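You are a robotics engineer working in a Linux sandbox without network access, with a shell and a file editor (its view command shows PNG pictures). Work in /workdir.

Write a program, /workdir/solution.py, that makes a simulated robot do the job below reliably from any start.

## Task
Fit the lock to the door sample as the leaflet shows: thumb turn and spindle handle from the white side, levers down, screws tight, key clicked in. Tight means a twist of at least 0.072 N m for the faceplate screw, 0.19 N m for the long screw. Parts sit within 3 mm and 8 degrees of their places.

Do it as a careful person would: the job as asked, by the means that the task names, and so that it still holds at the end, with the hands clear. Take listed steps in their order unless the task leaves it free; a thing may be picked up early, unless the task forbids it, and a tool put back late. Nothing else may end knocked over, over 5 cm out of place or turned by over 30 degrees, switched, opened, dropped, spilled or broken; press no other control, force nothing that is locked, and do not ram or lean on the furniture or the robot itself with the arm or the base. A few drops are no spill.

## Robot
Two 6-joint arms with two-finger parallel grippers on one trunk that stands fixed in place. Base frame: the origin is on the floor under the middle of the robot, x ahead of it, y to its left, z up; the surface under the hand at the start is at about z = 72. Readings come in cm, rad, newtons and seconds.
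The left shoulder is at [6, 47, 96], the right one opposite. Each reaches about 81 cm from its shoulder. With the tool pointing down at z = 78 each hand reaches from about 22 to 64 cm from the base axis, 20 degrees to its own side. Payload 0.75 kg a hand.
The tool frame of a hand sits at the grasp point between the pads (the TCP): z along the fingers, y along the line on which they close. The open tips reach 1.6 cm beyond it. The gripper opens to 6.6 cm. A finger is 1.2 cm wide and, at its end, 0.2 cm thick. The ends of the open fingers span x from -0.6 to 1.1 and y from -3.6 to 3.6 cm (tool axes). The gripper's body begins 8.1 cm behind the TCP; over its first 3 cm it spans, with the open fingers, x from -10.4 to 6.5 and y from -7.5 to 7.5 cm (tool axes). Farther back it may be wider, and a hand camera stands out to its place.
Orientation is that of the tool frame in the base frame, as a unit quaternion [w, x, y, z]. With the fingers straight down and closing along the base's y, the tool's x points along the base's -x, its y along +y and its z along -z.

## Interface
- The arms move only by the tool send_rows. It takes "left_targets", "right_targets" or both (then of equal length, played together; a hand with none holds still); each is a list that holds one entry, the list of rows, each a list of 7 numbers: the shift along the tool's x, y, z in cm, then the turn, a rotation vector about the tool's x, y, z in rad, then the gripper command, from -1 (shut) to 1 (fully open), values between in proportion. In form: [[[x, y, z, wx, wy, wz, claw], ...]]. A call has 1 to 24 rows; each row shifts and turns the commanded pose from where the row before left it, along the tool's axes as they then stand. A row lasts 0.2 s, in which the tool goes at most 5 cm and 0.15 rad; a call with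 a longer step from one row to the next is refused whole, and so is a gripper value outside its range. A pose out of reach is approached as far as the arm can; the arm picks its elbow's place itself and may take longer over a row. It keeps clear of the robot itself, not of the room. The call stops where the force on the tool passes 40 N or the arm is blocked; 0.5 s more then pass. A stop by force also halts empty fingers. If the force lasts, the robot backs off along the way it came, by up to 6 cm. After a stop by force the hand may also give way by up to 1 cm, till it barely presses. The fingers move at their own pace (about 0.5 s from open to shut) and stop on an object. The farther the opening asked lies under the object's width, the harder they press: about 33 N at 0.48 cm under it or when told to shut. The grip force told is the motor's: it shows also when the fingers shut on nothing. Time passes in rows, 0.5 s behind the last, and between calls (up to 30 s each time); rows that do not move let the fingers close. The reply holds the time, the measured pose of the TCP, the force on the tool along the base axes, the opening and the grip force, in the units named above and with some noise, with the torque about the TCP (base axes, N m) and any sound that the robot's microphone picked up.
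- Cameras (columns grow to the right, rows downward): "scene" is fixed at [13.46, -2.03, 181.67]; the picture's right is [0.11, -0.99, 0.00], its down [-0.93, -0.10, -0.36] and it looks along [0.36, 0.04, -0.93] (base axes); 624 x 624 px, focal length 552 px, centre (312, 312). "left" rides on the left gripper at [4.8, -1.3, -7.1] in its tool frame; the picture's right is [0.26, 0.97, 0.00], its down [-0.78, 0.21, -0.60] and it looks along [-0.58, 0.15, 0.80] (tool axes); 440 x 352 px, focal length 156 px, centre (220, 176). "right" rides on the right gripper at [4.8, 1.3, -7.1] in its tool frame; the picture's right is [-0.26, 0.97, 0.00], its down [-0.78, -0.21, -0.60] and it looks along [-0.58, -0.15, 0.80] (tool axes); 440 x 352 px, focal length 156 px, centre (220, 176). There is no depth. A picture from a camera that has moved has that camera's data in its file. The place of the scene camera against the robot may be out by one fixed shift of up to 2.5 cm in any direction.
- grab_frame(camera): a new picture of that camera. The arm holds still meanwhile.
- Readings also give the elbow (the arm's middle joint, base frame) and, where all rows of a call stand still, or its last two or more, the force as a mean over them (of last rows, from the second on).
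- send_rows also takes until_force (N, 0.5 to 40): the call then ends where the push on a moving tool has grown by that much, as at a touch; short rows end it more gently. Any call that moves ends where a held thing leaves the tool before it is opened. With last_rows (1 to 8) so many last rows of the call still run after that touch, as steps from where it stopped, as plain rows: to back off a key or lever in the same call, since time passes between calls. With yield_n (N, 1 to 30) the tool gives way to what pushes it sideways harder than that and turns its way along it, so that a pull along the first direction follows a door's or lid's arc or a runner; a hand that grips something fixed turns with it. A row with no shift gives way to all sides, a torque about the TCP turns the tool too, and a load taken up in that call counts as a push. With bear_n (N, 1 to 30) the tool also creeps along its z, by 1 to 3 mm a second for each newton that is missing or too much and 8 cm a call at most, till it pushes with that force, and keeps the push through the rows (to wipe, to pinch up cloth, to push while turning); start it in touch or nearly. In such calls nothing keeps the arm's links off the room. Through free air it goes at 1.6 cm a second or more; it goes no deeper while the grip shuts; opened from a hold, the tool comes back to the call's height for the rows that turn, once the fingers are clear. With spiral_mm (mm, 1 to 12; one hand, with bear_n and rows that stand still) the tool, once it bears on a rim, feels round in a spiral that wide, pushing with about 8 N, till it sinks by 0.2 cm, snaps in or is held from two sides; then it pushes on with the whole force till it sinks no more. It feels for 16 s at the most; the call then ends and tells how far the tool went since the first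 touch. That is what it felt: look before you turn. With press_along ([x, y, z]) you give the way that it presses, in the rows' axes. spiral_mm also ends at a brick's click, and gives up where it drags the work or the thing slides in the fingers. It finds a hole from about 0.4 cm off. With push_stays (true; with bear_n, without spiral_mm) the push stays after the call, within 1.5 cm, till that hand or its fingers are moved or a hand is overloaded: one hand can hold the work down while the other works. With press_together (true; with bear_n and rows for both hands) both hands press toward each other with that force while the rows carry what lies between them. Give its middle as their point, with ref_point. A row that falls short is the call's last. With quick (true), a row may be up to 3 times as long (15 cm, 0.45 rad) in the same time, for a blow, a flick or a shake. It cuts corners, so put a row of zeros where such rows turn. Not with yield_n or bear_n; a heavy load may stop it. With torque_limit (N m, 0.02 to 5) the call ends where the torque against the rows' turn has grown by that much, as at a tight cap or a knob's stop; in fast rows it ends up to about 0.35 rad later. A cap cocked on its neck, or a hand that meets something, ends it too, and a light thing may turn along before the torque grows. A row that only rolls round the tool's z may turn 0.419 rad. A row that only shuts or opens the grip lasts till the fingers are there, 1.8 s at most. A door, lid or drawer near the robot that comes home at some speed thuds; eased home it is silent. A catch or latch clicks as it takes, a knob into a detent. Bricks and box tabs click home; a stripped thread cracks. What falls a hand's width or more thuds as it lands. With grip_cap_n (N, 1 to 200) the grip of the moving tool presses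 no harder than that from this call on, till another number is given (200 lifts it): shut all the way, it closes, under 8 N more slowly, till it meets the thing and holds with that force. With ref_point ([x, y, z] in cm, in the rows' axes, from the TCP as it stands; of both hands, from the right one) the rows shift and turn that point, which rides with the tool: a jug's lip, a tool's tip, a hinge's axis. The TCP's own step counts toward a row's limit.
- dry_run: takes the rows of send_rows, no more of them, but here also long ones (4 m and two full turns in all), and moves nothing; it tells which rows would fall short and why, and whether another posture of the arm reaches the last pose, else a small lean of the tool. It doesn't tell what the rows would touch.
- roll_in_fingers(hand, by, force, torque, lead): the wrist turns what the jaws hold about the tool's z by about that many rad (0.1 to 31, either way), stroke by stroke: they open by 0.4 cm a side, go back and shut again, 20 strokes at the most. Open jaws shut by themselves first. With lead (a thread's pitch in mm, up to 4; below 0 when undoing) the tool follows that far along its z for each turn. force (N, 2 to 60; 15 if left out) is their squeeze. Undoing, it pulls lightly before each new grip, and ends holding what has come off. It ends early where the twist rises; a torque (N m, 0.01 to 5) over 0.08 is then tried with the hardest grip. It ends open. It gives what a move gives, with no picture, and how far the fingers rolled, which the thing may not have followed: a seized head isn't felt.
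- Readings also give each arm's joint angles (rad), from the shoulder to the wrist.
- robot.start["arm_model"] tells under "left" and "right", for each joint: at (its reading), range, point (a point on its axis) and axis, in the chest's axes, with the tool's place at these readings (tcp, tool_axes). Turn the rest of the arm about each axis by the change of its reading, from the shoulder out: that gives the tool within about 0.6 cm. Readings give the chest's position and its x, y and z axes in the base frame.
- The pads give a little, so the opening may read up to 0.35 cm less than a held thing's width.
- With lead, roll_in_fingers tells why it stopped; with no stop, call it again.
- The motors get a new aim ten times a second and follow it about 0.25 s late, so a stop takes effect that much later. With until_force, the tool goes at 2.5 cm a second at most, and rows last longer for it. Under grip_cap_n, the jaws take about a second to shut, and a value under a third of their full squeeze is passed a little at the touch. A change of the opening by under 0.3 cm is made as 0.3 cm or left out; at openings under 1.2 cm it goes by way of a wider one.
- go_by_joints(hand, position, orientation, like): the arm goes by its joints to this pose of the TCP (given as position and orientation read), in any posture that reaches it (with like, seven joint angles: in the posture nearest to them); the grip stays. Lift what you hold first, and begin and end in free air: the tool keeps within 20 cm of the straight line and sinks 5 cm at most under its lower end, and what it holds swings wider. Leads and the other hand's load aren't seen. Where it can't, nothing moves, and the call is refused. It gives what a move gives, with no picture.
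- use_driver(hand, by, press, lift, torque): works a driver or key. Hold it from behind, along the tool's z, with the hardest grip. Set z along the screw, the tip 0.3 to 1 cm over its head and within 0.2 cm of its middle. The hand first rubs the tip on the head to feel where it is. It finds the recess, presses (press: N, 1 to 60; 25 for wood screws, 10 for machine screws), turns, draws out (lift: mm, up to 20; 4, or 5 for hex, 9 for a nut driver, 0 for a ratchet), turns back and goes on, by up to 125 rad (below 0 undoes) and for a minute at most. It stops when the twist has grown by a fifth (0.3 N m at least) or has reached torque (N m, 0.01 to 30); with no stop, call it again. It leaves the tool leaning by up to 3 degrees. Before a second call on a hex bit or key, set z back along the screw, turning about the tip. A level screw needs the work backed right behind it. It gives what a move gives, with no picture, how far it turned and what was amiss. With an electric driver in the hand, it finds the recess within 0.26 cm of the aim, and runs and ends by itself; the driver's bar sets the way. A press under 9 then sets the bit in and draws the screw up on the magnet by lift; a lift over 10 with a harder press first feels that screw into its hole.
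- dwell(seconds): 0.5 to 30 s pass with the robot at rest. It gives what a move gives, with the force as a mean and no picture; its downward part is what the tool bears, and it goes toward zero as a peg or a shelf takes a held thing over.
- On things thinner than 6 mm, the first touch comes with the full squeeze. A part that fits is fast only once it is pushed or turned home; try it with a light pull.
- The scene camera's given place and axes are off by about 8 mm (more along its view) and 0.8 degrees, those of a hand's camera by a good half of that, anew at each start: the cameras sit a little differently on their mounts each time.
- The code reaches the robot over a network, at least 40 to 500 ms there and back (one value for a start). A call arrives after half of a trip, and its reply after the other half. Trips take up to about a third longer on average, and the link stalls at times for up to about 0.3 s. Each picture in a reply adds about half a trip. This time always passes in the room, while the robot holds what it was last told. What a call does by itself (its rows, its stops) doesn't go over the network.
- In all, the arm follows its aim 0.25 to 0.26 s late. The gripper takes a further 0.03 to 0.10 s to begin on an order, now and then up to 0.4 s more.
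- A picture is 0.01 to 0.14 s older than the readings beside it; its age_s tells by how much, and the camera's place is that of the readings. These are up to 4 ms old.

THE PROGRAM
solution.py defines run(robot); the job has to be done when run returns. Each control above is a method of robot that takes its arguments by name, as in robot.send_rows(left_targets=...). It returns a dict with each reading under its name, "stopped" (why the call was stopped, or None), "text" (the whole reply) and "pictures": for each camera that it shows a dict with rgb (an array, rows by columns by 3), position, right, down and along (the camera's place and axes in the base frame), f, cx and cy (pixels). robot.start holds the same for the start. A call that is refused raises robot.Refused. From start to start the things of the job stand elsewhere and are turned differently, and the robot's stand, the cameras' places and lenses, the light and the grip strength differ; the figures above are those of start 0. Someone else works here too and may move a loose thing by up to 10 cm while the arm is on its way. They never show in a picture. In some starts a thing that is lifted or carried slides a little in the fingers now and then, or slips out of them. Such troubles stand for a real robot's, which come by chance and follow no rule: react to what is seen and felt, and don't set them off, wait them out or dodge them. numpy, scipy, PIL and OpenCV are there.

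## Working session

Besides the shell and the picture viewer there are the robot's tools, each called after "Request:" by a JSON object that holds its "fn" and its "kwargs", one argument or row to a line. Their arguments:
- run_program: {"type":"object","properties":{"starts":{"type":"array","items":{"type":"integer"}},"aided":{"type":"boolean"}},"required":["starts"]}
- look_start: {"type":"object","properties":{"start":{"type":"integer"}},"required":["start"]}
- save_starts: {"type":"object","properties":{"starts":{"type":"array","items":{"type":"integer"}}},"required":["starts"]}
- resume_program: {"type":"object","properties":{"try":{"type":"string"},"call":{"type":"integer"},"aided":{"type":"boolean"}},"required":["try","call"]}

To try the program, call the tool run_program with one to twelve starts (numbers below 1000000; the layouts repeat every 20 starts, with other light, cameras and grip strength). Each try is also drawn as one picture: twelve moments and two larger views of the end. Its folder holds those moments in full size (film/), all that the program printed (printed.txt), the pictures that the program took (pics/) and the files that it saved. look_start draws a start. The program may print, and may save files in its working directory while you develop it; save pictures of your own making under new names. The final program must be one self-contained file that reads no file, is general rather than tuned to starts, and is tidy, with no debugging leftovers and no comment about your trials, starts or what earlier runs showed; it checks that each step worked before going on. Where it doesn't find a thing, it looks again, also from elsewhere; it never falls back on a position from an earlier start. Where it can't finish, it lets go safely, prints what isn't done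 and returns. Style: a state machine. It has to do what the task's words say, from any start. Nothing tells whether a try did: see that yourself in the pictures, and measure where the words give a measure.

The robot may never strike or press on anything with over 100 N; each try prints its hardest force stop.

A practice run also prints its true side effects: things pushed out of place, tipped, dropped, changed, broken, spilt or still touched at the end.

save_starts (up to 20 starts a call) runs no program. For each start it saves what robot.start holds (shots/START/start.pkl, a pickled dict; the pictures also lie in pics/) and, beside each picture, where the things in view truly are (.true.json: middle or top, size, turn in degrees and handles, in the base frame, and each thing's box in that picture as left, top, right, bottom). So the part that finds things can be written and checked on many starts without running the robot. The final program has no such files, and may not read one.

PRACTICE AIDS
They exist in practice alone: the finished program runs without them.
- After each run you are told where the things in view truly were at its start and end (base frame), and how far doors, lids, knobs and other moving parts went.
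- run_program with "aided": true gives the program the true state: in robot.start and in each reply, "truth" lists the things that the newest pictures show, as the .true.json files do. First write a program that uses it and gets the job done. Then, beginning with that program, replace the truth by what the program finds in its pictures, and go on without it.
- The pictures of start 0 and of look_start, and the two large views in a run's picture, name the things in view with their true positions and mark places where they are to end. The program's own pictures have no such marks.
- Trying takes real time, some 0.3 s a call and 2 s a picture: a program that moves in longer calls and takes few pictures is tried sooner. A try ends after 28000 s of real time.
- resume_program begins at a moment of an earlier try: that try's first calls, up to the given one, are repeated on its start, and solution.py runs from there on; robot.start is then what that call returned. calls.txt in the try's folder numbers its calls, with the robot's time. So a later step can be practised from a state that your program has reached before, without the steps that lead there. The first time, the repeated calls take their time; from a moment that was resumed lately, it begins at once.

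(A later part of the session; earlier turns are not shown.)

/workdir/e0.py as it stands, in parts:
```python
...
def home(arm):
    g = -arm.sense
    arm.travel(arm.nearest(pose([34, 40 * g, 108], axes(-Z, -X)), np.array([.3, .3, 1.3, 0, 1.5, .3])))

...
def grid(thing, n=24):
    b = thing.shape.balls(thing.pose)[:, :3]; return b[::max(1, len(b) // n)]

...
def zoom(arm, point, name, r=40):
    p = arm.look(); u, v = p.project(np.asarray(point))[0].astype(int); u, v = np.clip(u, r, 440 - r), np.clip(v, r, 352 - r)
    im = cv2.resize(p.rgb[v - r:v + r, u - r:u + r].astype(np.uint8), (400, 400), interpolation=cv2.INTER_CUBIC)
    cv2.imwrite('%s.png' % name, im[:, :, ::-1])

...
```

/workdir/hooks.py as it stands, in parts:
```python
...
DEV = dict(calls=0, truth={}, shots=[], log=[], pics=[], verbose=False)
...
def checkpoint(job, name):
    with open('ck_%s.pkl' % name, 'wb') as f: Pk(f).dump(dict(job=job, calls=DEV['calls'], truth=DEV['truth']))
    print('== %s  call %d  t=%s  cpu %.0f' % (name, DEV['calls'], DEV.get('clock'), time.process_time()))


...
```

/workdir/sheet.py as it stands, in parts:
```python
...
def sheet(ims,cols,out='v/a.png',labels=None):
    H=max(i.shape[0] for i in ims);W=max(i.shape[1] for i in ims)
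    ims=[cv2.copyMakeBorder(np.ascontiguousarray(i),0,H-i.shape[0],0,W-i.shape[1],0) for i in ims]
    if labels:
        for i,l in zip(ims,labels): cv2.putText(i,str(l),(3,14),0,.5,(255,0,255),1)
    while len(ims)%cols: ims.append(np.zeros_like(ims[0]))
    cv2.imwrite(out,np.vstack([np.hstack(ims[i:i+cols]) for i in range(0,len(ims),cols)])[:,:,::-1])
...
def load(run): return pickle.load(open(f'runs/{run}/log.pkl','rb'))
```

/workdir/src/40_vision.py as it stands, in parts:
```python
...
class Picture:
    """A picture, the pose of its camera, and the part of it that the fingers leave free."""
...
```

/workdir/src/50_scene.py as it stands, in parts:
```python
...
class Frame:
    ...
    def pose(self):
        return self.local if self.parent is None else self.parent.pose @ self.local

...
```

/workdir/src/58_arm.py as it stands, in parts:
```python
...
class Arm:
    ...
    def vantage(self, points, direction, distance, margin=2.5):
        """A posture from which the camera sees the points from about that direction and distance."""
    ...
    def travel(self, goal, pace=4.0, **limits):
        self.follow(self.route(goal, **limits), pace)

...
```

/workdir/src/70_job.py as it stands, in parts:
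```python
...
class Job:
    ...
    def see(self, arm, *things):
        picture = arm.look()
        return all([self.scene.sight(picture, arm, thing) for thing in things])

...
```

```bash
cd /workdir && cat hooks.py mk.py e0.py e1.py e3.py e5.py e6.py e7.py lay.py fs.py; python3 lay.py
```

```text
# ---------------- development hooks ----------------
import pickle, io, os, time, traceback, base64
np.set_printoptions(precision=2, suppress=True, linewidth=170)
DEV = dict(calls=0, truth={}, shots=[], log=[], pics=[], verbose=False)


class Counted:
    def __init__(s, robot): s._r = robot; s.start = robot.start; s.Refused = robot.Refused
    def __getattr__(s, n):
        f = getattr(s._r, n)
        def g(**k):
            r = f(**k); DEV['calls'] += 1; DEV['clock'] = r.get('clock', DEV.get('clock'))
            for t in r.get('truth') or []: DEV['truth'][t['name']] = t
            if r.get('truth'): DEV['last'] = r['truth']
            if n != 'grab_frame':
                extra = [l for l in r['text'].split('\n') if not l.startswith(('left_', 'right_', 'clock', 'chest', 'truth', 'stops so far', 'left joints allow', 'right joints allow'))]
                if extra: print('  [%d] %s' % (DEV['calls'], ' | '.join(extra)[:400]))
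            return r
        return g


class Pk(pickle.Pickler):
    def persistent_id(s, o):
        if isinstance(o, Counted): return 'robot'
        if isinstance(o, type) and globals().get(o.__name__) is o and o.__module__ == __name__: return o.__name__
    def reducer_override(s, o):
        if type(o).__module__ == __name__ and not isinstance(o, type) and hasattr(o, '__dict__') and not callable(o):
            return object.__new__, (type(o),), o.__dict__
        return NotImplemented


def unpickle(data, robot=None):
    u = pickle.Unpickler(io.BytesIO(data)); u.persistent_load = lambda n: robot if n == 'robot' else globals()[n]
    return u.load()


def checkpoint(job, name):
    with open('ck_%s.pkl' % name, 'wb') as f: Pk(f).dump(dict(job=job, calls=DEV['calls'], truth=DEV['truth']))
    print('== %s  call %d  t=%s  cpu %.0f' % (name, DEV['calls'], DEV.get('clock'), time.process_time()))


def fmt(step): return '[%s | %s]' % (' '.join('%.2f' % v for v in step[:3]), ' '.join('%.1f' % v for v in np.degrees(step[3:])))


def draw(picture, shape, where, solids, label):
    S = Sighting(picture, shape, where, solids); H, W = picture.free.shape; px = S.pixels
    box = (0, 0, W, H) if len(px) < 3 else (max(0, int(px[:, 0].min()) - 20), max(0, int(px[:, 1].min()) - 20), min(W, int(px[:, 0].max()) + 20), min(H, int(px[:, 1].max()) + 20))
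    s = min(440 / (box[2] - box[0]), 330 / (box[3] - box[1]))
    im = cv2.resize(picture.rgb.astype(np.uint8)[box[1]:box[3], box[0]:box[2]], None, fx=s, fy=s, interpolation=cv2.INTER_CUBIC)
    if len(px) >= 3:
        o, c = S.measure(2)
        for (u, v), oo, cc in zip(px, o, c):
            cv2.circle(im, (int(((u - box[0] + .5) * s - .5) * 8), int(((v - box[1] + .5) * s - .5) * 8)), 6, (0, 255, 0) if abs(oo) < .8 and cc > .4 else (255, 0, 255), -1, cv2.LINE_AA, 3)
    cv2.putText(im, label, (3, 14), 0, .45, (0, 0, 0), 3); cv2.putText(im, label, (3, 14), 0, .45, (255, 255, 0), 1)
    return im


_fit = Scene.fit
def _logged_fit(self, picture, arm, thing):
    fit, spread = _fit(self, picture, arm, thing); step = difference(fit.pose, thing.pose); n = len(DEV['shots']) + DEV.get('shot0', 0)
    chi = np.sqrt(step @ np.linalg.solve(spread, step))
    print('  fit%d c%d %s %s sup %.2f ext %.0f %s chi %.1f' % (n, DEV['calls'], arm.name[0], thing.name, fit.support, fit.extent, fmt(step), chi))
    solids = self.solids(without=[thing]) + arm.other.solids()
    os.makedirs('fits', exist_ok=True)
    cv2.imwrite('fits/%03d.jpg' % n, draw(picture, thing.shape, fit.pose, solids, '%d %s %s %.2f' % (n, arm.name[0], thing.name, fit.support))[:, :, ::-1], [1, 93]); DEV['shots'].append(n)
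    DEV['pics'].append(dict(n=n, rgb=picture.rgb.astype(np.uint8), free=np.packbits(picture.free), camera=picture.camera, name=thing.name, guess=thing.pose, spread=spread, pose=fit.pose, support=fit.support, solids=solids, arm=arm.name, tool=arm.tool.pose))
    return fit, spread
Scene.fit = _logged_fit


def snap(arm, name):
    cv2.imwrite('%s.png' % name, arm.look().rgb.astype(np.uint8)[:, :, ::-1])


def true_pose(name):
    T = DEV['truth']; t = T[name]; c = np.array(t['centre'], float); R = turn(Z * (t['yaw'] + 90) * DEG)
    if name == 'lock cylinder':
        R = turn(Z * (T['cylinder rest']['yaw'] + 90) * DEG); return pose(c + R @ [.5, -1.3, 0], R)
    if name == 'door key': return pose(c + R @ [0, .15, 0], R)
    if name == 'spindle handle': return pose(c, turn(Z * t['yaw'] * DEG) @ turn(-Y * np.pi / 2)) @ pose((0, 1, 4.95))
    if name == 'socket handle': return pose(c, turn(Z * (t['yaw'] + 180) * DEG) @ turn(Y * np.pi / 2)) @ pose((0, -2.8, 4.95))
    c[2] = {'mortise lock': 80.3, 'electric cross screwdriver': 72.6, 'screw stand': 76.5}.get(name, 72)
    return pose(c, R)


def run(robot):
    robot = Counted(robot)
    for t in robot.start.get('truth') or []: DEV['truth'][t['name']] = t
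    try:
        if RESUME:
            saved = unpickle(base64.b64decode(RESUME), robot); job = saved['job']; DEV['calls'] = saved['calls']; DEV['truth'] = saved['truth']
        else:
            job = Job(robot)
        develop(job)
    except Exception:
        print(traceback.format_exc()[-1500:])
    finally:
        pickle.dump(DEV['pics'], open('fits.pkl', 'wb')); pickle.dump(DEV['log'], open('log.pkl', 'wb'))
        print('cpu %.0f' % time.process_time())


_follow = Arm.follow
def _logged_follow(self, targets, *a, **k):
    before = self.joints; _follow(self, targets, *a, **k)
    if DEV['verbose']:
        f = lambda v: ' '.join('%5.1f' % x for x in v * 1e3)
        print('   c%d want %s | got %s | lag %s' % (DEV['calls'], f(self.target - before), f(self.joints - before), f(self.aim - self.joints)))
Arm.follow = _logged_follow
import sys,glob,base64,pickle,re
# mk.py [exp.py] [runs/NNN/ck_name.pkl]  -> solution.py ; no args -> final build
src=''.join(open(f).read() for f in sorted(glob.glob('/workdir/src/*.py')))
if len(sys.argv)>1:
    res='None'
    if len(sys.argv)>2:
        d=open(sys.argv[2],'rb').read(); res=repr(base64.b64encode(d).decode())
        run,name=re.match(r'(.*)/ck_(.*)\.pkl',sys.argv[2]).groups()
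        print([l for l in open(run+'/printed.txt') if l.startswith('== '+name+' ')])
    src+=open('/workdir/hooks.py').read()+'\n\n'+open('/workdir/e0.py').read()+open(sys.argv[1]).read()+'\nRESUME='+res+'\n'
compile(src,'solution.py','exec'); open('/workdir/solution.py','w').write(src)
NAMES = {'door': 'door sample', 'lock': 'mortise lock', 'holder': 'lock holder', 'cylinder': 'lock cylinder', 'key': 'door key', 'driver': 'electric cross screwdriver', 'block': 'tool block', 'stand': 'screw stand', 'spindle': 'spindle handle', 'socket': 'socket handle'}
def survey(job):
    pics = []
    for arm in job.scene.arms:
        g = -arm.sense
        for p in ([40, 20 * g, 106], [46, 36 * g, 106]):
            arm.follow([arm.nearest(pose(p, axes(-Z, -X)), arm.joints)]); arm.look()
    for a, n in NAMES.items():
        t = getattr(job, a); where = true_pose(n); B = both(where[:3, :3])
        t.reset(None, where, B.T @ lying(.3, 2) @ B); t.known = True
    for s, y, z in zip(job.screws, (4, 0, -4), (1.45, 1.45, 1.75)):
        s.reset(job.stand, pose((0, y, z)), doubt(.02, [.5, .5, 0])); s.known = True
    D = job.door.pose
    pts = place(D, [(x, y, z) for x in (-12, 0, 12) for y in (-2, 2) for z in (12, 18.5)])
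    for arm in job.scene.arms:
        g = -arm.sense
        for d, r in (([.3, -.6 * g, -.7], 22), ([.1, -.9 * g, -.3], 20)):
            arm.travel(arm.vantage(pts, d, r)); job.see(arm, job.door)
        print(arm.name, 'offsets', np.degrees(arm.links.offsets), 'sag', arm.friction.sag * 1e3, 'drag', arm.friction.drag * 1e3)
        arm.travel(arm.nearest(pose([36, 36 * g, 106], axes(-Z, -X)), np.array([.3, .3, 1.3, 0, 1.5, .3])))

def home(arm):
    g = -arm.sense
    arm.travel(arm.nearest(pose([34, 40 * g, 108], axes(-Z, -X)), np.array([.3, .3, 1.3, 0, 1.5, .3])))

def door_points(job, xs=(-12, 0, 12), zs=(12, 18.5)):
    return place(job.door.pose, [(x, y, z) for x in xs for y in (-2, 2) for z in zs])

def drag(job, x):
    door = job.door; arm = job.left if door.pose[1, 3] > 1 else job.right
    shift = (x - door.pose[0, 3]) * X
    grasp, standoff = job.choose(arm, door, fan((-12, 0, 11), Y, X, (35, 42, 50)), 6.6, [shifted(door.pose, shift)])
    job.take(arm, door, grasp, standoff, 6.6, 3.94)
    print('left', arm.haul(shifted(arm.tool.pose, shift), 30, force=4))
    p0 = arm.tool.pose; arm.rest(); print('rest', fmt(difference(arm.tool.pose, p0)), arm.force, DEV['clock']); job.let_go(arm, 6.6); door.reset(None, pose(np.r_[door.pose[:2, 3], BENCH], turn(Z * heading(door.pose))), lying(.3, 2))
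    arm.line(arm.tool.pose @ pose(-4 * Z))
    arm.travel(arm.vantage(door_points(job), [.3, .6 * arm.sense, -.7], 22)); job.see(arm, door); print('door', door.pose[:3, 3], np.degrees(heading(door.pose)))

def grid(thing, n=24):
    b = thing.shape.balls(thing.pose)[:, :3]; return b[::max(1, len(b) // n)]

def spun(where, n=72):
    return [where @ pose((0, 0, 0), turn(Z * a)) for a in np.arange(n) * 2 * np.pi / n]

def bear(arm, way, force, rows=3, **k):
    r = arm.call(arm.robot.send_rows, **{arm.name + '_targets': [[[0, 0, 0, 0, 0, 0, arm.claw]] * rows]}, bear_n=force, press_along=(way @ arm.measured[:3, :3]).tolist(), **k)
    return r

def upright(where, like):
    return pose(where[:3, 3], axes(where[:3, 2], like[:3, 0]))

def tr(name):
    t = DEV['truth'].get(name); return t and (t['centre'], {k: v for k, v in t.items() if k not in ('centre', 'name', 'size', 'foot_top_z', 'box')})

def peek(arm, *words):
    arm.look(); return ' '.join('%s%s%s' % (t['name'][-6:], t['centre'], [v for k, v in t.items() if k not in ('centre', 'name', 'size', 'foot_top_z', 'box')]) for t in DEV['last'] if any(w in t['name'] for w in words))

def T(*words):
    return [(t['centre'], t.get('tilt')) for t in DEV['last'] if any(w in t['name'] for w in words)]

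def zoom(arm, point, name, r=40):
    p = arm.look(); u, v = p.project(np.asarray(point))[0].astype(int); u, v = np.clip(u, r, 440 - r), np.clip(v, r, 352 - r)
    im = cv2.resize(p.rgb[v - r:v + r, u - r:u + r].astype(np.uint8), (400, 400), interpolation=cv2.INTER_CUBIC)
    cv2.imwrite('%s.png' % name, im[:, :, ::-1])

def get_driver(job):
    arm, driver = job.right, job.driver
    arm.travel(arm.vantage(grid(driver), [.8, .3, -.4], 20)); job.see(arm, driver, job.block)
    opts = [(h, a, yaw + off, off) for h in (14, 15.5) for a in (10, 16, 22) for yaw in (0, 90, 180, 270) for off in (-16, -8, 0, 8, 16)]
    grasps = [pinch((0, 0, h), np.cos(a * DEG) * turn(Z * y * DEG)[:, 0] - np.sin(a * DEG) * Z, -turn(Z * y * DEG)[:, 1], .9) for h, a, y, off in opts]
    prefer = np.array([-.08 * abs(off) - .08 * a - .2 * h for h, a, y, off in opts])
    grasp, standoff = job.choose(arm, driver, grasps, 6.6, [shifted(driver.pose, 8 * Z)], prefer, back=5); print(grasp[:3].ravel(), standoff)
    job.take(arm, driver, grasp, standoff, 6.6, 4.3)
    driver.loosen(doubt(.1, 1.5, lever=(0, 0, -14)))
    arm.line(shifted(arm.tool.pose, 8 * Z), free=False); job.see(arm, driver)
def develop(job):
    survey(job); checkpoint(job, 'surveyed')
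    arm, eye, door, lock = job.left, job.right, job.door, job.lock
    arm.travel(arm.vantage(grid(lock), lock.pose[:3, :3] @ [0, -.6, -.8], 17)); job.see(arm, lock)
    at = lambda h: door.pose @ pose((0, 0, DOOR_TOP + h))
    grasp, standoff = job.choose(arm, lock, fan((-.385, 0, 1.15), X, -Y, (25, 35, 45, 55), .9), 5.2, [at(11), at(0)])
    DEV['verbose'] = True
    job.take(arm, lock, grasp, standoff, 5.2, 3.53); print('w', arm.opening)
    lock.loosen(doubt(.1, 2))
    arm.line(shifted(arm.tool.pose, 6 * Z), free=False); job.see(arm, lock)
    arm.travel(arm.nearest(at(11) @ inverse(lock.local), arm.joints), pace=3, tilt=20); checkpoint(job, 'lockheld')
    pts = np.vstack([door_points(job, (-11, 0, 11), (18.5,)), place(at(8), [(-7.5, 0, -7.4), (7.5, 0, -7.4), (-11, 0, 0), (11, 0, 0)])])
    eye.travel(eye.vantage(pts, [.3, .8, -.55], 17))
    tol = doubt([.08, .07, .3], [2, 1, .5], lever=(0, 0, 8.5))
    for h in (9.5, 8.5, 7.8):
        job.see(eye, door, lock)
        goal = at(h) @ inverse(lock.local); c = DEV['calls']
        arm.line(goal); print(arm.settle(goal, tol), DEV['calls'] - c, fmt(difference(goal, arm.tool.pose)))
    print(arm.friction.sag * 1e3, arm.friction.drag * 1e3, arm.give(arm.joints) * 1e3)
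    checkpoint(job, 'lockover')
    r = arm.call(arm.robot.send_rows, left_targets=[[[0, 0, 0, 0, 0, 0, -1]] * 3], bear_n=6, spiral_mm=3, press_along=(-arm.measured[2, :3]).tolist())
    print(fmt(difference(at(0), lock.pose)), DEV['clock'], arm.force)
    lock.loosen(doubt(.1, 1)); job.see(eye, lock); print('miss', fmt(difference(at(0), lock.pose)))
def develop(job):
    arm, eye, door, lock = job.left, job.right, job.door, job.lock
    at = lambda h: door.pose @ pose((0, 0, DOOR_TOP + h))
    for k in range(3):
        r = arm.call(arm.robot.send_rows, left_targets=[[[0, 0, 0, 0, 0, 0, -1]] * 3], bear_n=6, press_along=(-arm.measured[2, :3]).tolist(), **(dict(spiral_mm=3) if k < 2 else {}))
        print(fmt(difference(at(0), lock.pose)), DEV['clock'], arm.force)
        print([l for l in r['text'].split('\n') if not l.startswith(('right_', 'chest', 'truth', 'left_j', 'left_el', 'left_po', 'left_or', 'left_gr'))], list(r))
    arm.rest(); print(fmt(difference(at(0), lock.pose)), DEV['clock'], arm.force)
    job.let_go(arm, 5.2, door); arm.line(arm.tool.pose @ pose(-4 * Z)); lock.loosen(doubt(.1, .5))
    door.shape = door_shape(True)
    job.see(eye, lock); print('miss', fmt(difference(at(0), lock.pose)))
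    home(arm)
    eye.travel(eye.vantage(door_points(job, (-11, 0, 11), (18.5,)), [.3, .5, -.8], 15)); job.see(eye, door, lock);  print('miss', fmt(difference(at(0), lock.pose)))
    checkpoint(job, 'lockin')
def develop(job):
    arm, eye, door, lock, stand = job.right, job.left, job.door, job.lock, job.stand
    arm.travel(arm.vantage(grid(stand), [.7, .2, -.65], 12)); job.see(arm, stand, *job.screws)
    for i, side in ((0, -1), (1, 1)):
        s = job.screws[i]; home(eye)
        hole = lambda h: door.pose @ pose((side * PILOT_X, 0, DOOR_TOP + 2.4 + h))
        opts = [(a, y) for a in (30, 38, 46) for y in range(0, 360, 15)]
        grasps = [pinch((0, 0, -.1), np.cos(a * DEG) * turn(Z * y * DEG)[:, 0] - np.sin(a * DEG) * Z, turn(Z * y * DEG)[:, 1], 1.25) for a, y in opts]
        grasp, standoff = job.choose(arm, s, grasps, 2.2, [shifted(s.pose, 2 * Z)], np.array([-.05 * a for a, y in opts]), back=3); print(grasp[:3].ravel(), standoff)
        job.take(arm, s, grasp, standoff, 2.2, .86); print('w', arm.opening); zoom(arm, s.pose[:3, 3], 'a%d0' % i)
        s.loosen(doubt(.08, [5, 5, 0]))
        arm.line(shifted(arm.tool.pose, 2.5 * Z), free=False); job.see(arm, s); print(T('faceplate'))
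        where, q = job.stance(arm, spun(hole(2))); print(q); arm.travel(q, tilt=40)
        eye.travel(eye.vantage(place(hole(0), [(0, 0, 1.5), (0, 0, -2.4), (2, 0, -2.4), (-2, 0, -2.4)]), [.5, -.6, -.6], 11))
        checkpoint(job, 'screw%d' % i)
        for h in (1., .3):
            job.see(eye, door, lock, s); job.see(arm, s)
            at = lambda h: upright(hole(h), s.pose) @ inverse(s.local)
            tol = doubt([.07, .07, .15], [2, 2, 10], lever=2.4 * Z); c = DEV['calls']
            arm.line(at(h)); print(arm.settle(at(h), tol), DEV['calls'] - c, fmt(difference(at(h), arm.tool.pose)))
        zoom(eye, hole(-2)[:3, 3], 'a%d1' % i)
        for h in (0, -.3, -.6, -.9, -1.2):
            arm.lean(at(h), np.zeros(3), ahead=True); miss = difference(at(h), arm.tool.pose); print(h, fmt(miss), arm.force)
            if miss[2] < -.35: break
        zoom(eye, hole(-2)[:3, 3], 'a%d2' % i); print(T('faceplate'))
        arm.relax(); job.let_go(arm, 2.2, door); arm.line(arm.tool.pose @ pose(-3 * Z)); zoom(eye, hole(-2)[:3, 3], 'a%d3' % i); print(T('faceplate'))
    checkpoint(job, 'screwsset')
def develop(job):
    arm, eye, door, lock, driver = job.right, job.left, job.door, job.lock, job.driver
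    s = job.screws[0]; s.reset(door, pose((-PILOT_X, 0, DOOR_TOP + .9)), doubt(.04, [2, 2, 0])); job.screws[1].known = False
    home(eye); get_driver(job)
    where, q = job.stance(arm, spun(s.pose @ pose((0, 0, 2)))); print(q); arm.travel(q, tilt=25)
    eye.travel(eye.vantage(place(s.pose, [(0, 0, 8), (0, 0, 0), (2, 0, -1), (-2, 0, -1)]), [.5, -.7, -.4], 12))
    checkpoint(job, 'driverover')
    at = lambda h: upright(s.pose @ pose((0, 0, h)), driver.pose) @ inverse(driver.local)
    for h in (1, .2):
        job.see(eye, door, lock, s, driver)
        tol = doubt([.05, .05, .15], [1.2, 1.2, 10], lever=arm.tool.pose[:3, 3] - driver.pose[:3, 3]); c = DEV['calls']
        arm.line(at(h)); print(arm.settle(at(h), tol), DEV['calls'] - c, fmt(difference(at(h), arm.tool.pose)))
    checkpoint(job, 'driveron')
    rel = lambda: fmt(difference(driver.pose, upright(s.pose, driver.pose)))
    def show(tag):
        zoom(eye, s.pose[:3, 3], 'z%03d' % DEV['calls']); L = DEV['last']; sc = [t for t in L if t['name'] == 'faceplate screw' and t['centre'][0] < 50]; sh = [t for t in L if 'shaft' in t['name']]
        print(tag, rel(), arm.force, arm.torque, [(t['centre'], t['yaw'], t['tilt']) for t in sc], [[v for k, v in t.items() if k not in ('centre', 'name', 'size', 'foot_top_z', 'box')][2:4] for t in sh], DEV['clock'])
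    for f in (0, 0, 4, 8, 12, 15, 15, 15, 15, 15, 15):
        arm.lean(at(min(-.2, (driver.pose[2, 3] - s.pose[2, 3]) - .05)), -f * Z, ahead=True); show(f)
def develop(job):
    arm = job.left
    for i, y in enumerate((38, 29, 20)):
        pts = np.array([(80, y + a, z) for a in (-5, 5) for z in (86, 96)])
        arm.travel(arm.vantage(pts, [.9, -.1, -.35], 13, margin=1)); snap(arm, 'l%d' % i)
import json,glob,numpy as np
LAY=[]
for s in range(20):
    T={}
    for f in glob.glob('/workdir/shots/%d/pics/*.true.json'%s):
        d=json.load(open(f)); d=d['things'] if isinstance(d,dict) and 'things' in d else d
        for t in d: T[t['name']]=t
    LAY.append(T)
if __name__=='__main__':
    for s,T in enumerate(LAY):
        def f(n,o=90):
            t=T.get(n); return '%3.0f %3.0f %4.0f'%(t['centre'][0],t['centre'][1],(t['yaw']+o+180)%360-180) if t else ' '*12
        print('%2d'%s,' | '.join([f('door sample')[:7],f('mortise lock'),f('lock cylinder'),f('cylinder rest')[7:],f('spindle handle',0),f('socket handle',0),f('door key'),f('screw stand'),f('electric cross screwdriver'),f('leaflet')]))
import sys,glob,cv2
from sheet import sheet
run=glob.glob('runs/%03d*'%int(sys.argv[1].split('_')[0])+('start'+sys.argv[1].split('_')[1] if '_' in sys.argv[1] else ''))[0]; ims=[]
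for a in sys.argv[2:]:
    if a.replace('-','').isdigit():
        r=[int(x) for x in a.split('-')]; ims+=[run+'/fits/%03d.jpg'%i for i in range(r[0],r[-1]+1)]
    else: ims+=sorted(glob.glob(run+'/'+a))
sheet([cv2.imread(f)[:,:,::-1] for f in ims],min(3,len(ims)))
 0  52   0 |  52  18   18 |  58  41  -64 |       |  43  37   12 |  36 -20   26 |  68 -19   -8 |  49 -38   33 |  68 -36   13 |             
 1  52  -5 |  51  13   21 |  50  32  -63 |       |  37  31   -2 |  35 -20    4 |  50 -25   -3 |  48 -36    9 |  60 -37   14 |             
 2  57   5 |  48  20  -18 |  67  45  -82 |       |  46  42    5 |  40 -14  -10 |  64 -19    7 |  42 -33    8 |  58 -34   22 |             
 3  57   0 |  48  19   -5 |  63  37  -73 |       |  48  40   34 |  43 -14   -6 |  60 -19  -17 |  44 -35   -3 |  59 -40   -6 |             
 4  57  -5 |  48  12  -26 |  66  34  -32 |       |  51  36   19 |  50 -22   27 |  67 -18    3 |  45 -35    2 |              |             
 5  57   5 |  55  26  -16 |  55  42  -85 |       |  40  41   -7 |  53 -15   21 |  67 -17   -3 |  44 -32  -14 |  57 -27   11 |             
 6  52  10 |  58  28   -9 |  62  42  -56 |    11 |  38  49    7 |  40  -9    0 |  54 -10   27 |  45 -24   14 |  56 -29  -36 |             
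 7  57  -5 |  54  16   12 |  58  32  -84 |       |  45  34   -8 |  41 -22   27 |  62 -29   -1 |  44 -35   -4 |              |             
 8  57  -5 |  61  17   16 |  67  31  -59 |       |  46  33  -20 |  50 -28   20 |  55 -19   10 |  54 -41  -13 |  70 -37    0 |             
 9  52   0 |  53  20  -10 |  57  38  -33 |       |  41  35  -32 |  45 -19   33 |  59 -15  -29 |  47 -38  -14 |  66 -34    2 |             
10  57   5 |  63  25   22 |  61  44  -55 |       |  48  43   23 |  40 -12   16 |  53 -18   -9 |  44 -32   39 |  56 -30   16 |             
11  52   0 |  42  17  -12 |  54  43  -88 |   -21 |  42  35    2 |  47 -22    7 |  68 -18   -3 |  46 -39   -5 |  67 -33  -19 |             
12  52   0 |  40  18  -16 |  56  26  -53 |       |  37  39   -8 |  41 -18  -10 |  55 -20   37 |  47 -32  -21 |  66 -36   21 |             
13  57  -5 |  55  17   13 |  59  38 -103 |       |  39  31   -8 |  53 -22  -16 |  70 -20    4 |  47 -38  -14 |  65 -36   19 |             
14  57   5 |  56  22  -25 |  61  42  -75 |    -8 |  47  36    0 |  49 -11  -32 |  66 -13   36 |  42 -32   27 |  57 -31  -36 |             
15  52   5 |  58  22   26 |  51  47 -100 |       |  37  38  -14 |  46 -10  -10 |  63 -15  -39 |  46 -35  -28 |  60 -27  -29 |             
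16         |  54  24   -8 |  70  36  -51 |       |  53  42   29 |  50  -9    9 |  60 -20   16 |  46 -26   36 |              |             
17  57   0 |  45  22   -1 |  58  41  -95 |       |  45  38   -1 |  50 -15   10 |  66 -16    6 |              |              |             
18  57  -5 |  54   9    5 |  56  35  -75 |    -8 |  41  26   11 |  45 -23   20 |  58 -18   -9 |  45 -36  -13 |  61 -37   -7 |             
19  57   5 |  58  25  -31 |  60  45  -33 |       |  46  44   21 |  42 -18   17 |  53 -16   30 |  45 -33  -15 |  58 -33   34 |             
```

View /workdir/start0/pics/000_scene.png

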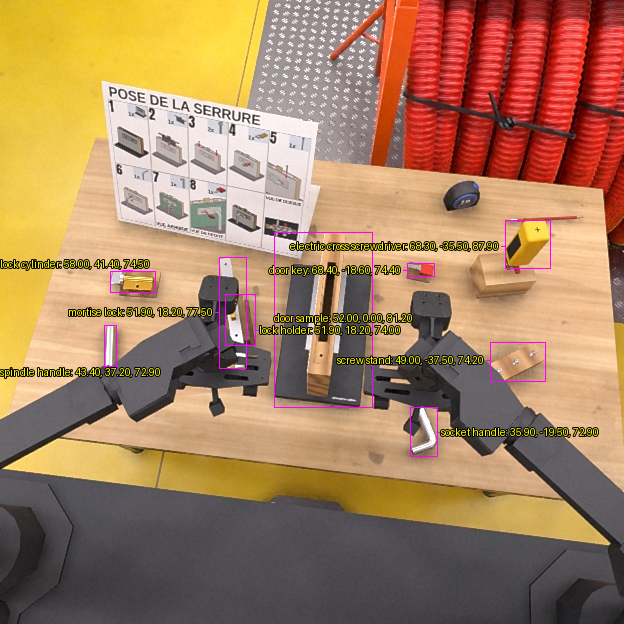

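```bash
cd /workdir && ls runs | tail -40 | tr '\n' ' '; ls runs/0{01,02,03,04,05,06,07,08}* | head -120 | tr '\n' ' '; ls v; cat sheet.py; cat dev.py | head -40; ls runs/*/l[0-9].png
```

```text
002_start1 003_start0 004_start0 005_start0 006_start0 007_start0 008_start0 008_start11 008_start18 009_start0 010_start0 011_start2 012_start2 013_start2 014_start2 015_start0 016_start0 017_start0 018_start0 019_start0 020_start0 021_start0 022_start0 023_start0 024_start0 025_start0 026_start0 027_start0 028_start0 029_start0 030_start0 031_start0 032_start0 runs/002_start1: pics  runs/003_start0: calls.txt film film.png pics printed.txt solution.py  runs/004_start0: calls.txt film film.png pics printed.txt solution.py  runs/005_start0: calls.txt film film.png log.pkl pics printed.txt solution.py  runs/006_start0: calls.txt film film.png log.pkl pics printed.txt solution.py  runs/007_start0: calls.txt film film.png log.pkl pics printed.txt solution.py  runs/008_start0: calls.txt film film.png log.pkl pics printed.txt solution.py  runs/008_start11: calls.txt film film.png log.pkl pics printed.txt solution.py  runs/008_start18: calls.txt film film.png log.pkl pics printed.txt solution.py a.png
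b.png
cal.pkl
door.pkl
fing.pkl
m0.png
m1.png
m2.png
m3.png
m4.png
import pickle,cv2,numpy as np
def sheet(ims,cols,out='v/a.png',labels=None):
    H=max(i.shape[0] for i in ims);W=max(i.shape[1] for i in ims)
    ims=[cv2.copyMakeBorder(np.ascontiguousarray(i),0,H-i.shape[0],0,W-i.shape[1],0) for i in ims]
    if labels:
        for i,l in zip(ims,labels): cv2.putText(i,str(l),(3,14),0,.5,(255,0,255),1)
    while len(ims)%cols: ims.append(np.zeros_like(ims[0]))
    cv2.imwrite(out,np.vstack([np.hstack(ims[i:i+cols]) for i in range(0,len(ims),cols)])[:,:,::-1])
def crop(im,x0,y0,x1,y1,s): return cv2.resize(im[y0:y1,x0:x1],None,fx=s,fy=s,interpolation=cv2.INTER_CUBIC)
def load(run): return pickle.load(open(f'runs/{run}/log.pkl','rb'))
import glob,pickle,time,sys,os
for f in sorted(glob.glob('/workdir/src/[1-5]*.py')): exec(compile(open(f).read(),f,'exec'))
np.set_printoptions(precision=3, suppress=True, linewidth=170)
from sheet import *
def campose(p):
    R=np.column_stack([p['right'],p['down'],p['along']]); u,_,vt=np.linalg.svd(R); return pose(p['position'],u@vt)
def overlay(pic,items,s=3,box=None,pad=12):
    S=[Sighting(pic,sh,T) for sh,T in items]
    px=np.vstack([x.pixels for x in S]+[np.zeros((0,2))])
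    H,W=pic.free.shape
    if box is None: box=(0,0,W,H) if len(px)==0 else (max(0,int(px[:,0].min())-pad),max(0,int(px[:,1].min())-pad),min(W,int(px[:,0].max())+pad),min(H,int(px[:,1].max())+pad))
    if s>20: s=s/max(box[2]-box[0],box[3]-box[1])
    im=crop(pic.rgb.astype(np.uint8),*box,s)
    for x in S:
        if len(x.pixels)==0: continue
        o,c=x.measure(2)
        for (u,v),oo,cc in zip(x.pixels,o,c):
            cv2.circle(im,(int(((u-box[0]+.5)*s-.5)*8),int(((v-box[1]+.5)*s-.5)*8)),8,(0,255,0) if abs(oo)<.8 and cc>.4 else (255,0,255),-1,cv2.LINE_AA,3)
    return im
def bundle(build,P,names,obs,iters=6,sig=.15,poses=True):
    """obs: list of dict(pic,pose,cov,[args]); fits params and poses"""
    P=dict(P); P0=dict(P)
    for it in range(iters):
        n=len(names); A=np.eye(n)/sig**2; b=np.array([(P0[k]-P[k])/sig**2 for k in names]); keep=[]; cache={}
        reach=[4,3,3,2][min(it,3)]
        for o in obs:
            a=o.get('args',())
            if a not in cache: cache[a]=(build(P,*a),[build({**P,k:P[k]+1e-4},*a) for k in names])
            sh,alt=cache[a]; T=o['pose']; S=Sighting(o['pic'],sh,T,o.get('solids',()))
            if len(S.index)<10: continue
            off,cl=S.measure(reach); eye=place(inverse(T),o['pic'].eye); base=sh.edges_from(eye)[0]
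            Jp=np.zeros((len(off),n))
            for k,s2 in enumerate(alt):
                r=s2.edges_from(eye)[0]
                if len(r)==len(base): Jp[:,k]=(S.across[:,:3]*((r[S.index,:3]-base[S.index,:3])@T[:3,:3].T)).sum(1)/1e-4
            w=S.weights*cl/(1+(off/(.3*reach))**2)
            pr=np.linalg.inv(o['cov']); H=S.across.T@(S.across*w[:,None])+pr; B=S.across.T@(Jp*w[:,None]); g=S.across.T@(w*off)+pr@difference(o.get('guess',T),T)
            A+=Jp.T@(Jp*w[:,None])-B.T@np.linalg.solve(H,B); b+=Jp.T@(w*off)-B.T@np.linalg.solve(H,g); keep.append((o,H,B,g))
            o['support']=np.average(cl*np.exp(-.5*(off/.8)**2),weights=S.weights)
        d=np.linalg.solve(A,b)
runs/030_start0/l0.png
runs/030_start0/l1.png
runs/030_start0/l2.pngls: cannot access 'runs/001*': No such file or directory
```

```bash
cd /workdir && python3 -c "
from sheet import *
ims=[cv2.resize(cv2.imread('runs/030_start0/l%d.png'%i)[:,:,::-1],None,fx=1.5,fy=1.5,interpolation=cv2.INTER_CUBIC) for i in range(3)]
sheet(ims,2)
"; ls runs/020_start0/pics | head -30
```

```text
071_right.json
071_right.png
075_right.json
075_right.png
```

View /workdir/v/a.png

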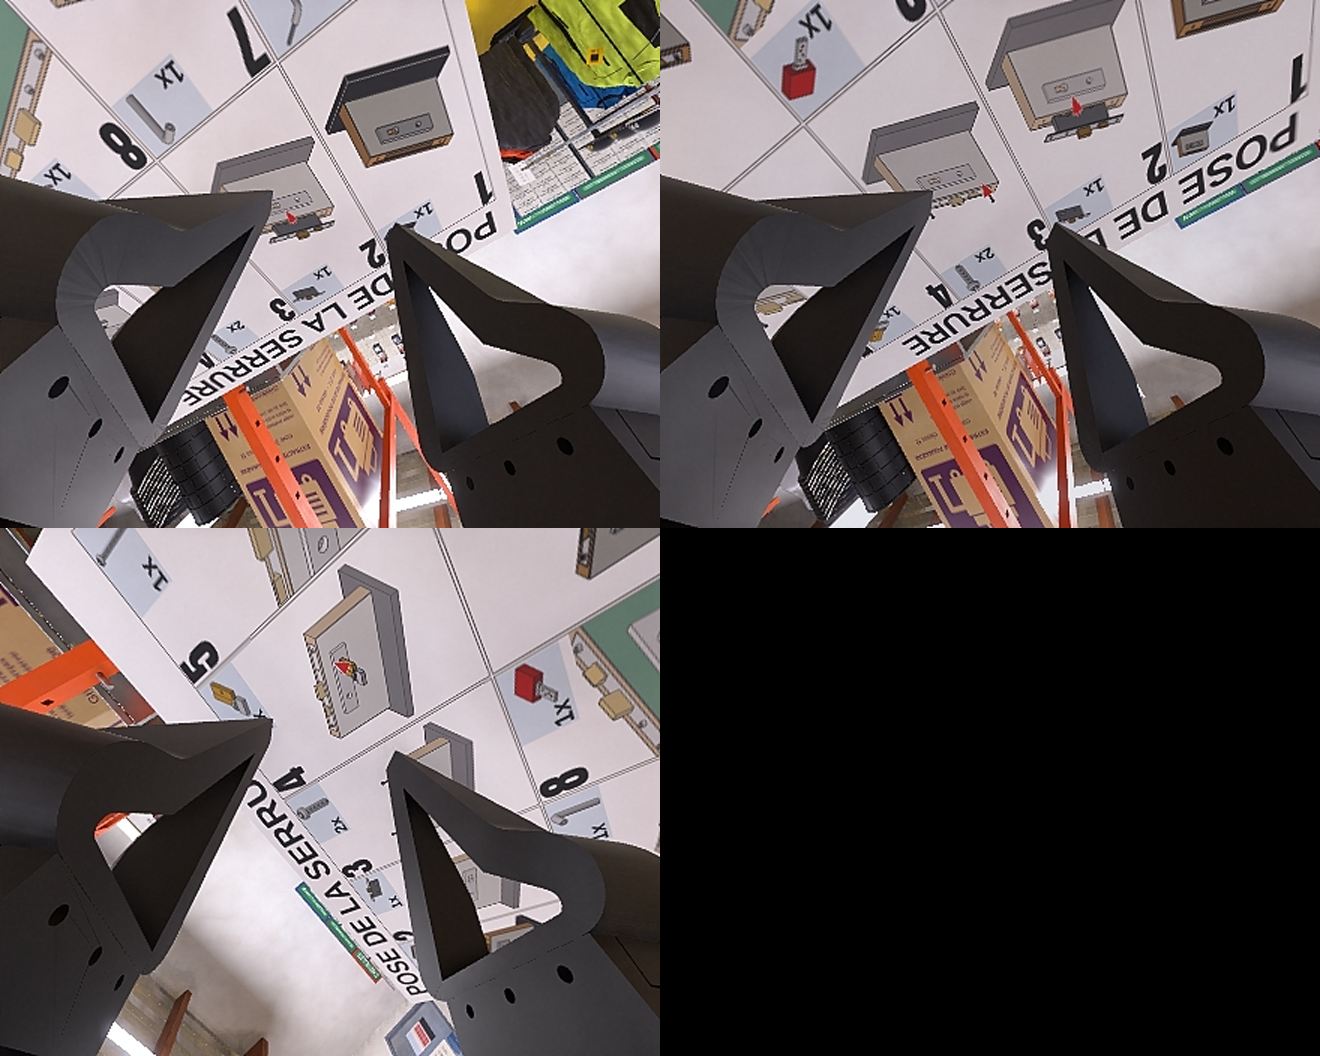

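```bash
cd /workdir && cat > e8.py <<'EOF'
def develop(job):
    arm, eye, door, cyl, key = job.left, job.right, job.door, job.cylinder, job.key
    home(eye)
    for i, d in enumerate(([.7, -.1, -.7], [.3, -.8, -.5], [.7, .5, -.4])):
        arm.travel(arm.vantage(grid(cyl), d, 11)); job.see(arm, cyl); zoom(arm, cyl.pose[:3, 3], 'c%d' % i, 80)
    for i, d in enumerate(([.7, .3, -.6], [.6, .7, -.4], [.8, -.2, -.4])):
        eye.travel(eye.vantage(grid(key), d, 10)); job.see(eye, key); zoom(eye, key.pose[:3, 3], 'k%d' % i, 60)
    for n in ('lock cylinder', 'cylinder rest', 'door key', 'key rest'): print(DEV['truth'].get(n))
    print(cyl.pose, key.pose)
    checkpoint(job, 'seen')
EOF
python3 mk.py e8.py runs/020_start0/ck_lockin.pkl
```

```text
['== lockin  call 59  t=130.6  cpu 2\n']
```

Request:
{"fn": "resume_program", "kwargs": {
  "try": "020_start0",
  "call": 59,
  "aided": true
}}

```text
start 0: the program ran to its end; ended at 167 s after 20 calls; force stops 0; side effects: none; picture: runs/033_start0/film.png
truly, at the start (base frame, cm): mortise lock middle [51.9, 18.2, 77.5], turned -72.0 degrees; lock cylinder middle [58.0, 41.4, 74.5], turned -154.0 degrees; spindle handle middle [43.4, 37.2, 72.9], turned 12.0 degrees; socket handle middle [35.9, -19.5, 72.9], turned 26.0 degrees; door key middle [68.4, -18.6, 74.4], turned -98.0 degrees; door sample middle [52.0, 0.0, 81.2], turned -90.0 degrees; lock holder middle [51.9, 18.2, 74.0], turned -72.0 degrees; screw stand middle [49.0, -37.5, 74.2], turned -57.0 degrees; electric cross screwdriver middle [68.3, -35.5, 87.9], turned -77.0 degrees
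truly, at the end (base frame, cm): mortise lock middle [51.9, 0.1, 87.7], turned -90.0 degrees; lock cylinder middle [58.0, 41.4, 74.5], turned -154.0 degrees; spindle handle middle [43.4, 37.2, 72.9], turned 12.0 degrees; socket handle middle [35.9, -19.5, 72.9], turned 26.0 degrees; door key middle [68.4, -18.6, 74.4], turned -98.0 degrees; cylinder rest middle [58.5, 40.4, 73.0], turned -87.0 degrees; key rest middle [68.3, -18.7, 73.0], turned -98.0 degrees; way bar (green end pushed in: it drives in; red: o middle [67.8, -35.6, 82.8], slid to 0.5 (shut -0.5, open 0.5); tool block middle [68.4, -35.5, 75.5], turned -77.0 degrees; electric cross screwdriver middle [68.3, -35.5, 87.9], turned -77.0 degrees; tape measure middle [87.0, -27.0, 75.3], turned -70.0 degrees; door sample middle [52.0, 0.0, 81.2], turned -90.0 degrees; lock holder middle [51.8, 18.3, 74.0], turned -72.0 degrees; leaflet middle [80.3, 26.9, 85.3], turned -96.0 degrees; screw stand middle [49.0, -37.5, 74.2], turned -57.0 degrees; pencil middle [85.0, -46.0, 72.4], turned -80.0 degrees
truly, parts that move: way bar (green end pushed in: it drives in; red: o slides from -5 (shut) to 5 (open) mm: 5 at the start, 5 to 5 on the way, 5 at the end
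  fit0 c63 l cylinder sup 0.62 ext 250 [0.28 -0.18 -0.10 | 0.3 0.1 0.2] chi 1.6
  fit1 c66 l cylinder sup 0.47 ext 223 [-0.28 0.09 0.13 | -0.1 0.2 0.0] chi 2.8
  fit2 c69 l cylinder sup 0.64 ext 225 [0.07 0.25 -0.06 | 0.2 0.2 0.2] chi 2.1
  fit3 c72 r key sup 0.58 ext 132 [-0.14 -0.15 -0.16 | 0.0 0.2 1.7] chi 1.5
  fit4 c75 r key sup 0.57 ext 113 [0.09 0.19 -0.06 | 0.1 0.1 -0.1] chi 2.0
  fit5 c78 r key sup 0.57 ext 111 [-0.04 -0.10 -0.03 | -0.2 0.1 -0.1] chi 1.0
{'name': 'lock cylinder', 'centre': [58.0, 41.4, 74.5], 'size': [2.5, 4.0, 9.0], 'yaw': -154.0, 'tilt': 90, 'foot_top_z': [73.2, 75.8]}
{'name': 'cylinder rest', 'centre': [58.5, 40.4, 73.0], 'size': [8.0, 6.0, 2.0], 'yaw': -87.0, 'tilt': 0, 'foot_top_z': [72.0, 74.0]}
{'name': 'door key', 'centre': [68.4, -18.6, 74.4], 'size': [0.8, 2.5, 5.5], 'yaw': -98.0, 'tilt': 90, 'foot_top_z': [74.0, 74.8]}
{'name': 'key rest', 'centre': [68.3, -18.7, 73.0], 'size': [5.0, 4.0, 2.0], 'yaw': -98.0, 'tilt': 0, 'foot_top_z': [72.0, 74.0]}
[[ 1.   -0.06  0.   58.84]
 [ 0.06  1.   -0.   40.09]
 [-0.    0.    1.   74.49]
 [ 0.    0.    0.    1.  ]] [[  0.99   0.11   0.    68.42]
 [ -0.11   0.99  -0.   -18.52]
 [ -0.    -0.     1.    74.39]
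 [  0.     0.     0.     1.  ]]
== seen  call 79  t=166.6  cpu 4
cpu 4
```

```bash
cd /workdir && python3 fs.py 33 'c?.png' 'k?.png' 0-2
```

```text
(no output)
```

View /workdir/v/a.png

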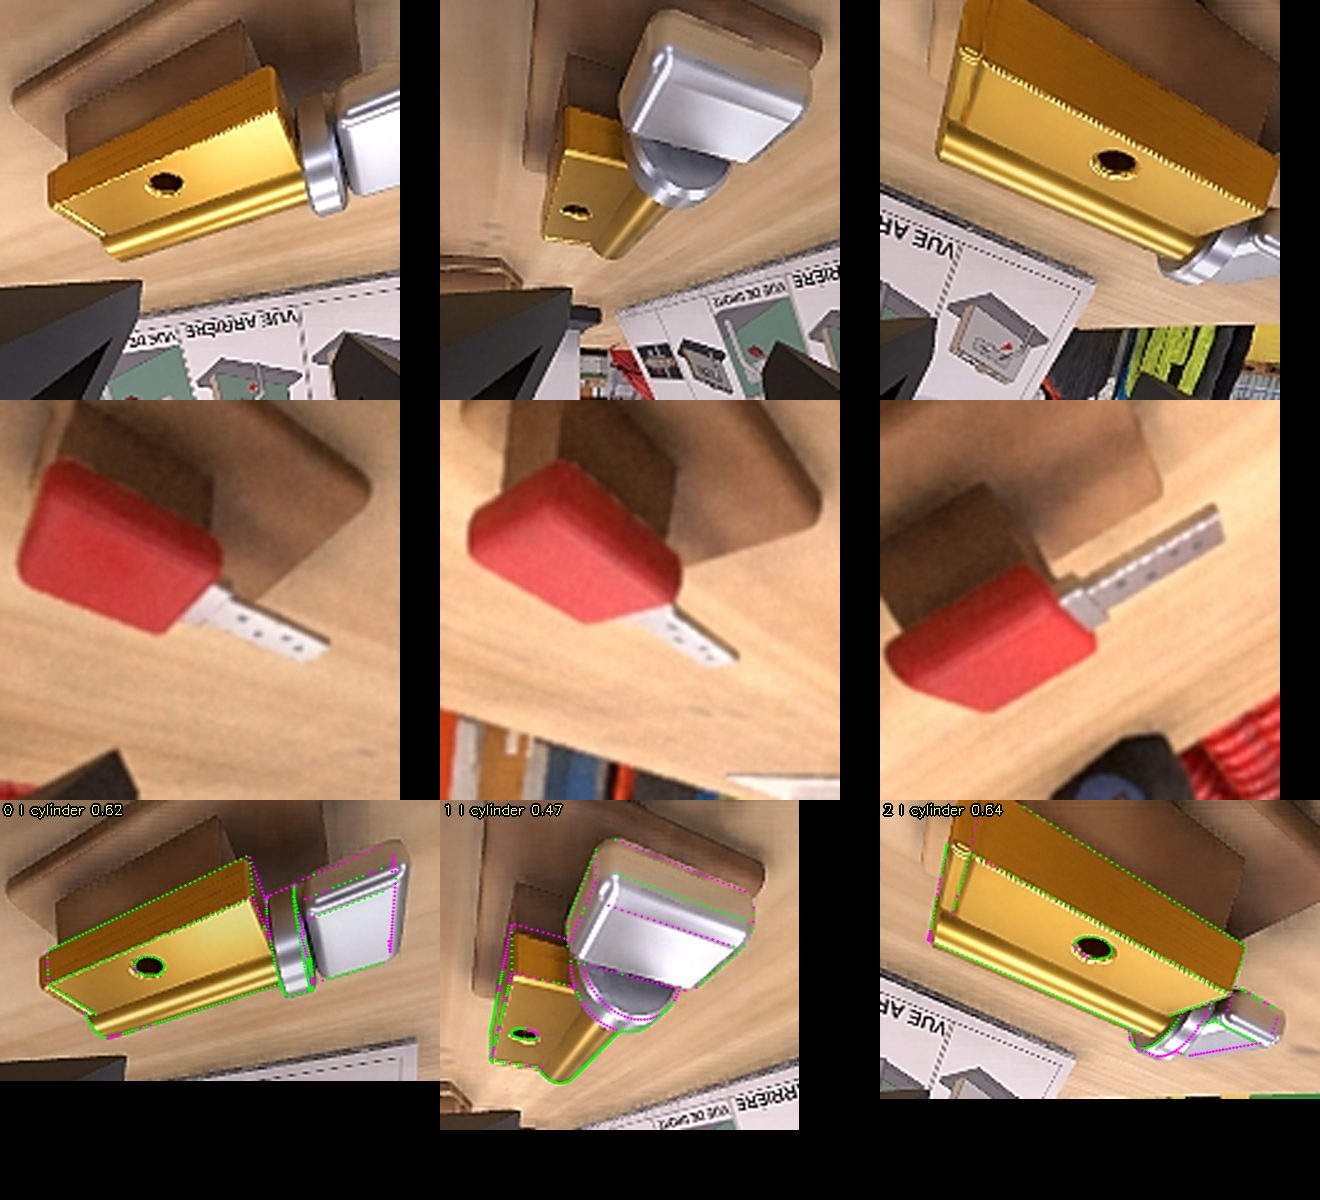

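```bash
cd /workdir && sed -n 40,70p dev.py; cat >> dev.py <<'EOF'

def fitpics(run,name=None,ns=None):
    out=[]
    for d in pickle.load(open(glob.glob('runs/%03d*'%run if isinstance(run,int) else 'runs/'+run)[0]+'/fits.pkl','rb')):
        if (name and d['name']!=name) or (ns is not None and d['n'] not in ns): continue
        p=Picture(dict(rgb=d['rgb'],f=d.get('f',156),cx=220,cy=176),d['camera']); p.free=np.unpackbits(d['free']).reshape(352,440).astype(bool)
        out.append({**d,'pic':p})
    return out
EOF
cat runs/033_start0/pics/*left.json | head -c 900; python3 - <<'EOF'
import cv2,numpy as np
from sheet import *
import glob
fs=sorted(glob.glob('runs/033_start0/pics/*.png')); print(fs)
EOF
```

```text
        d=np.linalg.solve(A,b)
        for k,x in zip(names,d): P[k]+=x
        for o,H,B,g in keep: o['pose']=nudged(o['pose'],np.linalg.solve(H,g-B@d))
    sd=np.sqrt(np.diag(np.linalg.inv(A)))
    print(' '.join('%s=%.3f(%.3f)'%(k,P[k],s) for k,s in zip(names,sd)))
    print('support',np.array([o.get('support',0) for o in obs]).round(2))
    return P
{"position": [49.38, 44.49, 80.48], "right": [0.3393, 0.9349, 0.1046], "down": [0.0527, -0.1299, 0.9901], "along": [0.9392, -0.3305, -0.0933], "f": 156.0, "cx": 220.0, "cy": 176.0, "age_s": 0.032}{"position": [49.38, 44.48, 80.47], "right": [0.3393, 0.9349, 0.1046], "down": [0.0527, -0.1298, 0.9901], "along": [0.9392, -0.3305, -0.0933], "f": 156.0, "cx": 220.0, "cy": 176.0, "age_s": 0.034}{"position": [54.61, 51.83, 79.21], "right": [0.8967, 0.4424, 0.0171], "down": [-0.0619, 0.0869, 0.9943], "along": [0.4383, -0.8926, 0.1053], "f": 156.0, "cx": 220.0, "cy": 176.0, "age_s": 0.044}{"position": [54.61, 51.83, 79.21], "right": [0.8967, 0.4424, 0.0171], "down": [-0.0619, 0.0869, 0.9943], "along": [0.4383, -0.8926,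 0.1053], "f": 156.0, "cx": 220.0, "cy": 176.0, "age_s": 0.056}{"position": [50.15, 36.93, 78.35], "right": [-0.3907, 0.8959, -0.2116], "down": [-0.2301, 0.1275, 0.9648], "along": [['runs/033_start0/pics/078_right.png', 'runs/033_start0/pics/083_left.png', 'runs/033_start0/pics/084_left.png', 'runs/033_start0/pics/087_left.png', 'runs/033_start0/pics/088_left.png', 'runs/033_start0/pics/090_left.png', 'runs/033_start0/pics/091_left.png', 'runs/033_start0/pics/094_right.png', 'runs/033_start0/pics/095_right.png', 'runs/033_start0/pics/097_right.png', 'runs/033_start0/pics/098_right.png', 'runs/033_start0/pics/100_right.png', 'runs/033_start0/pics/101_right.png']
```

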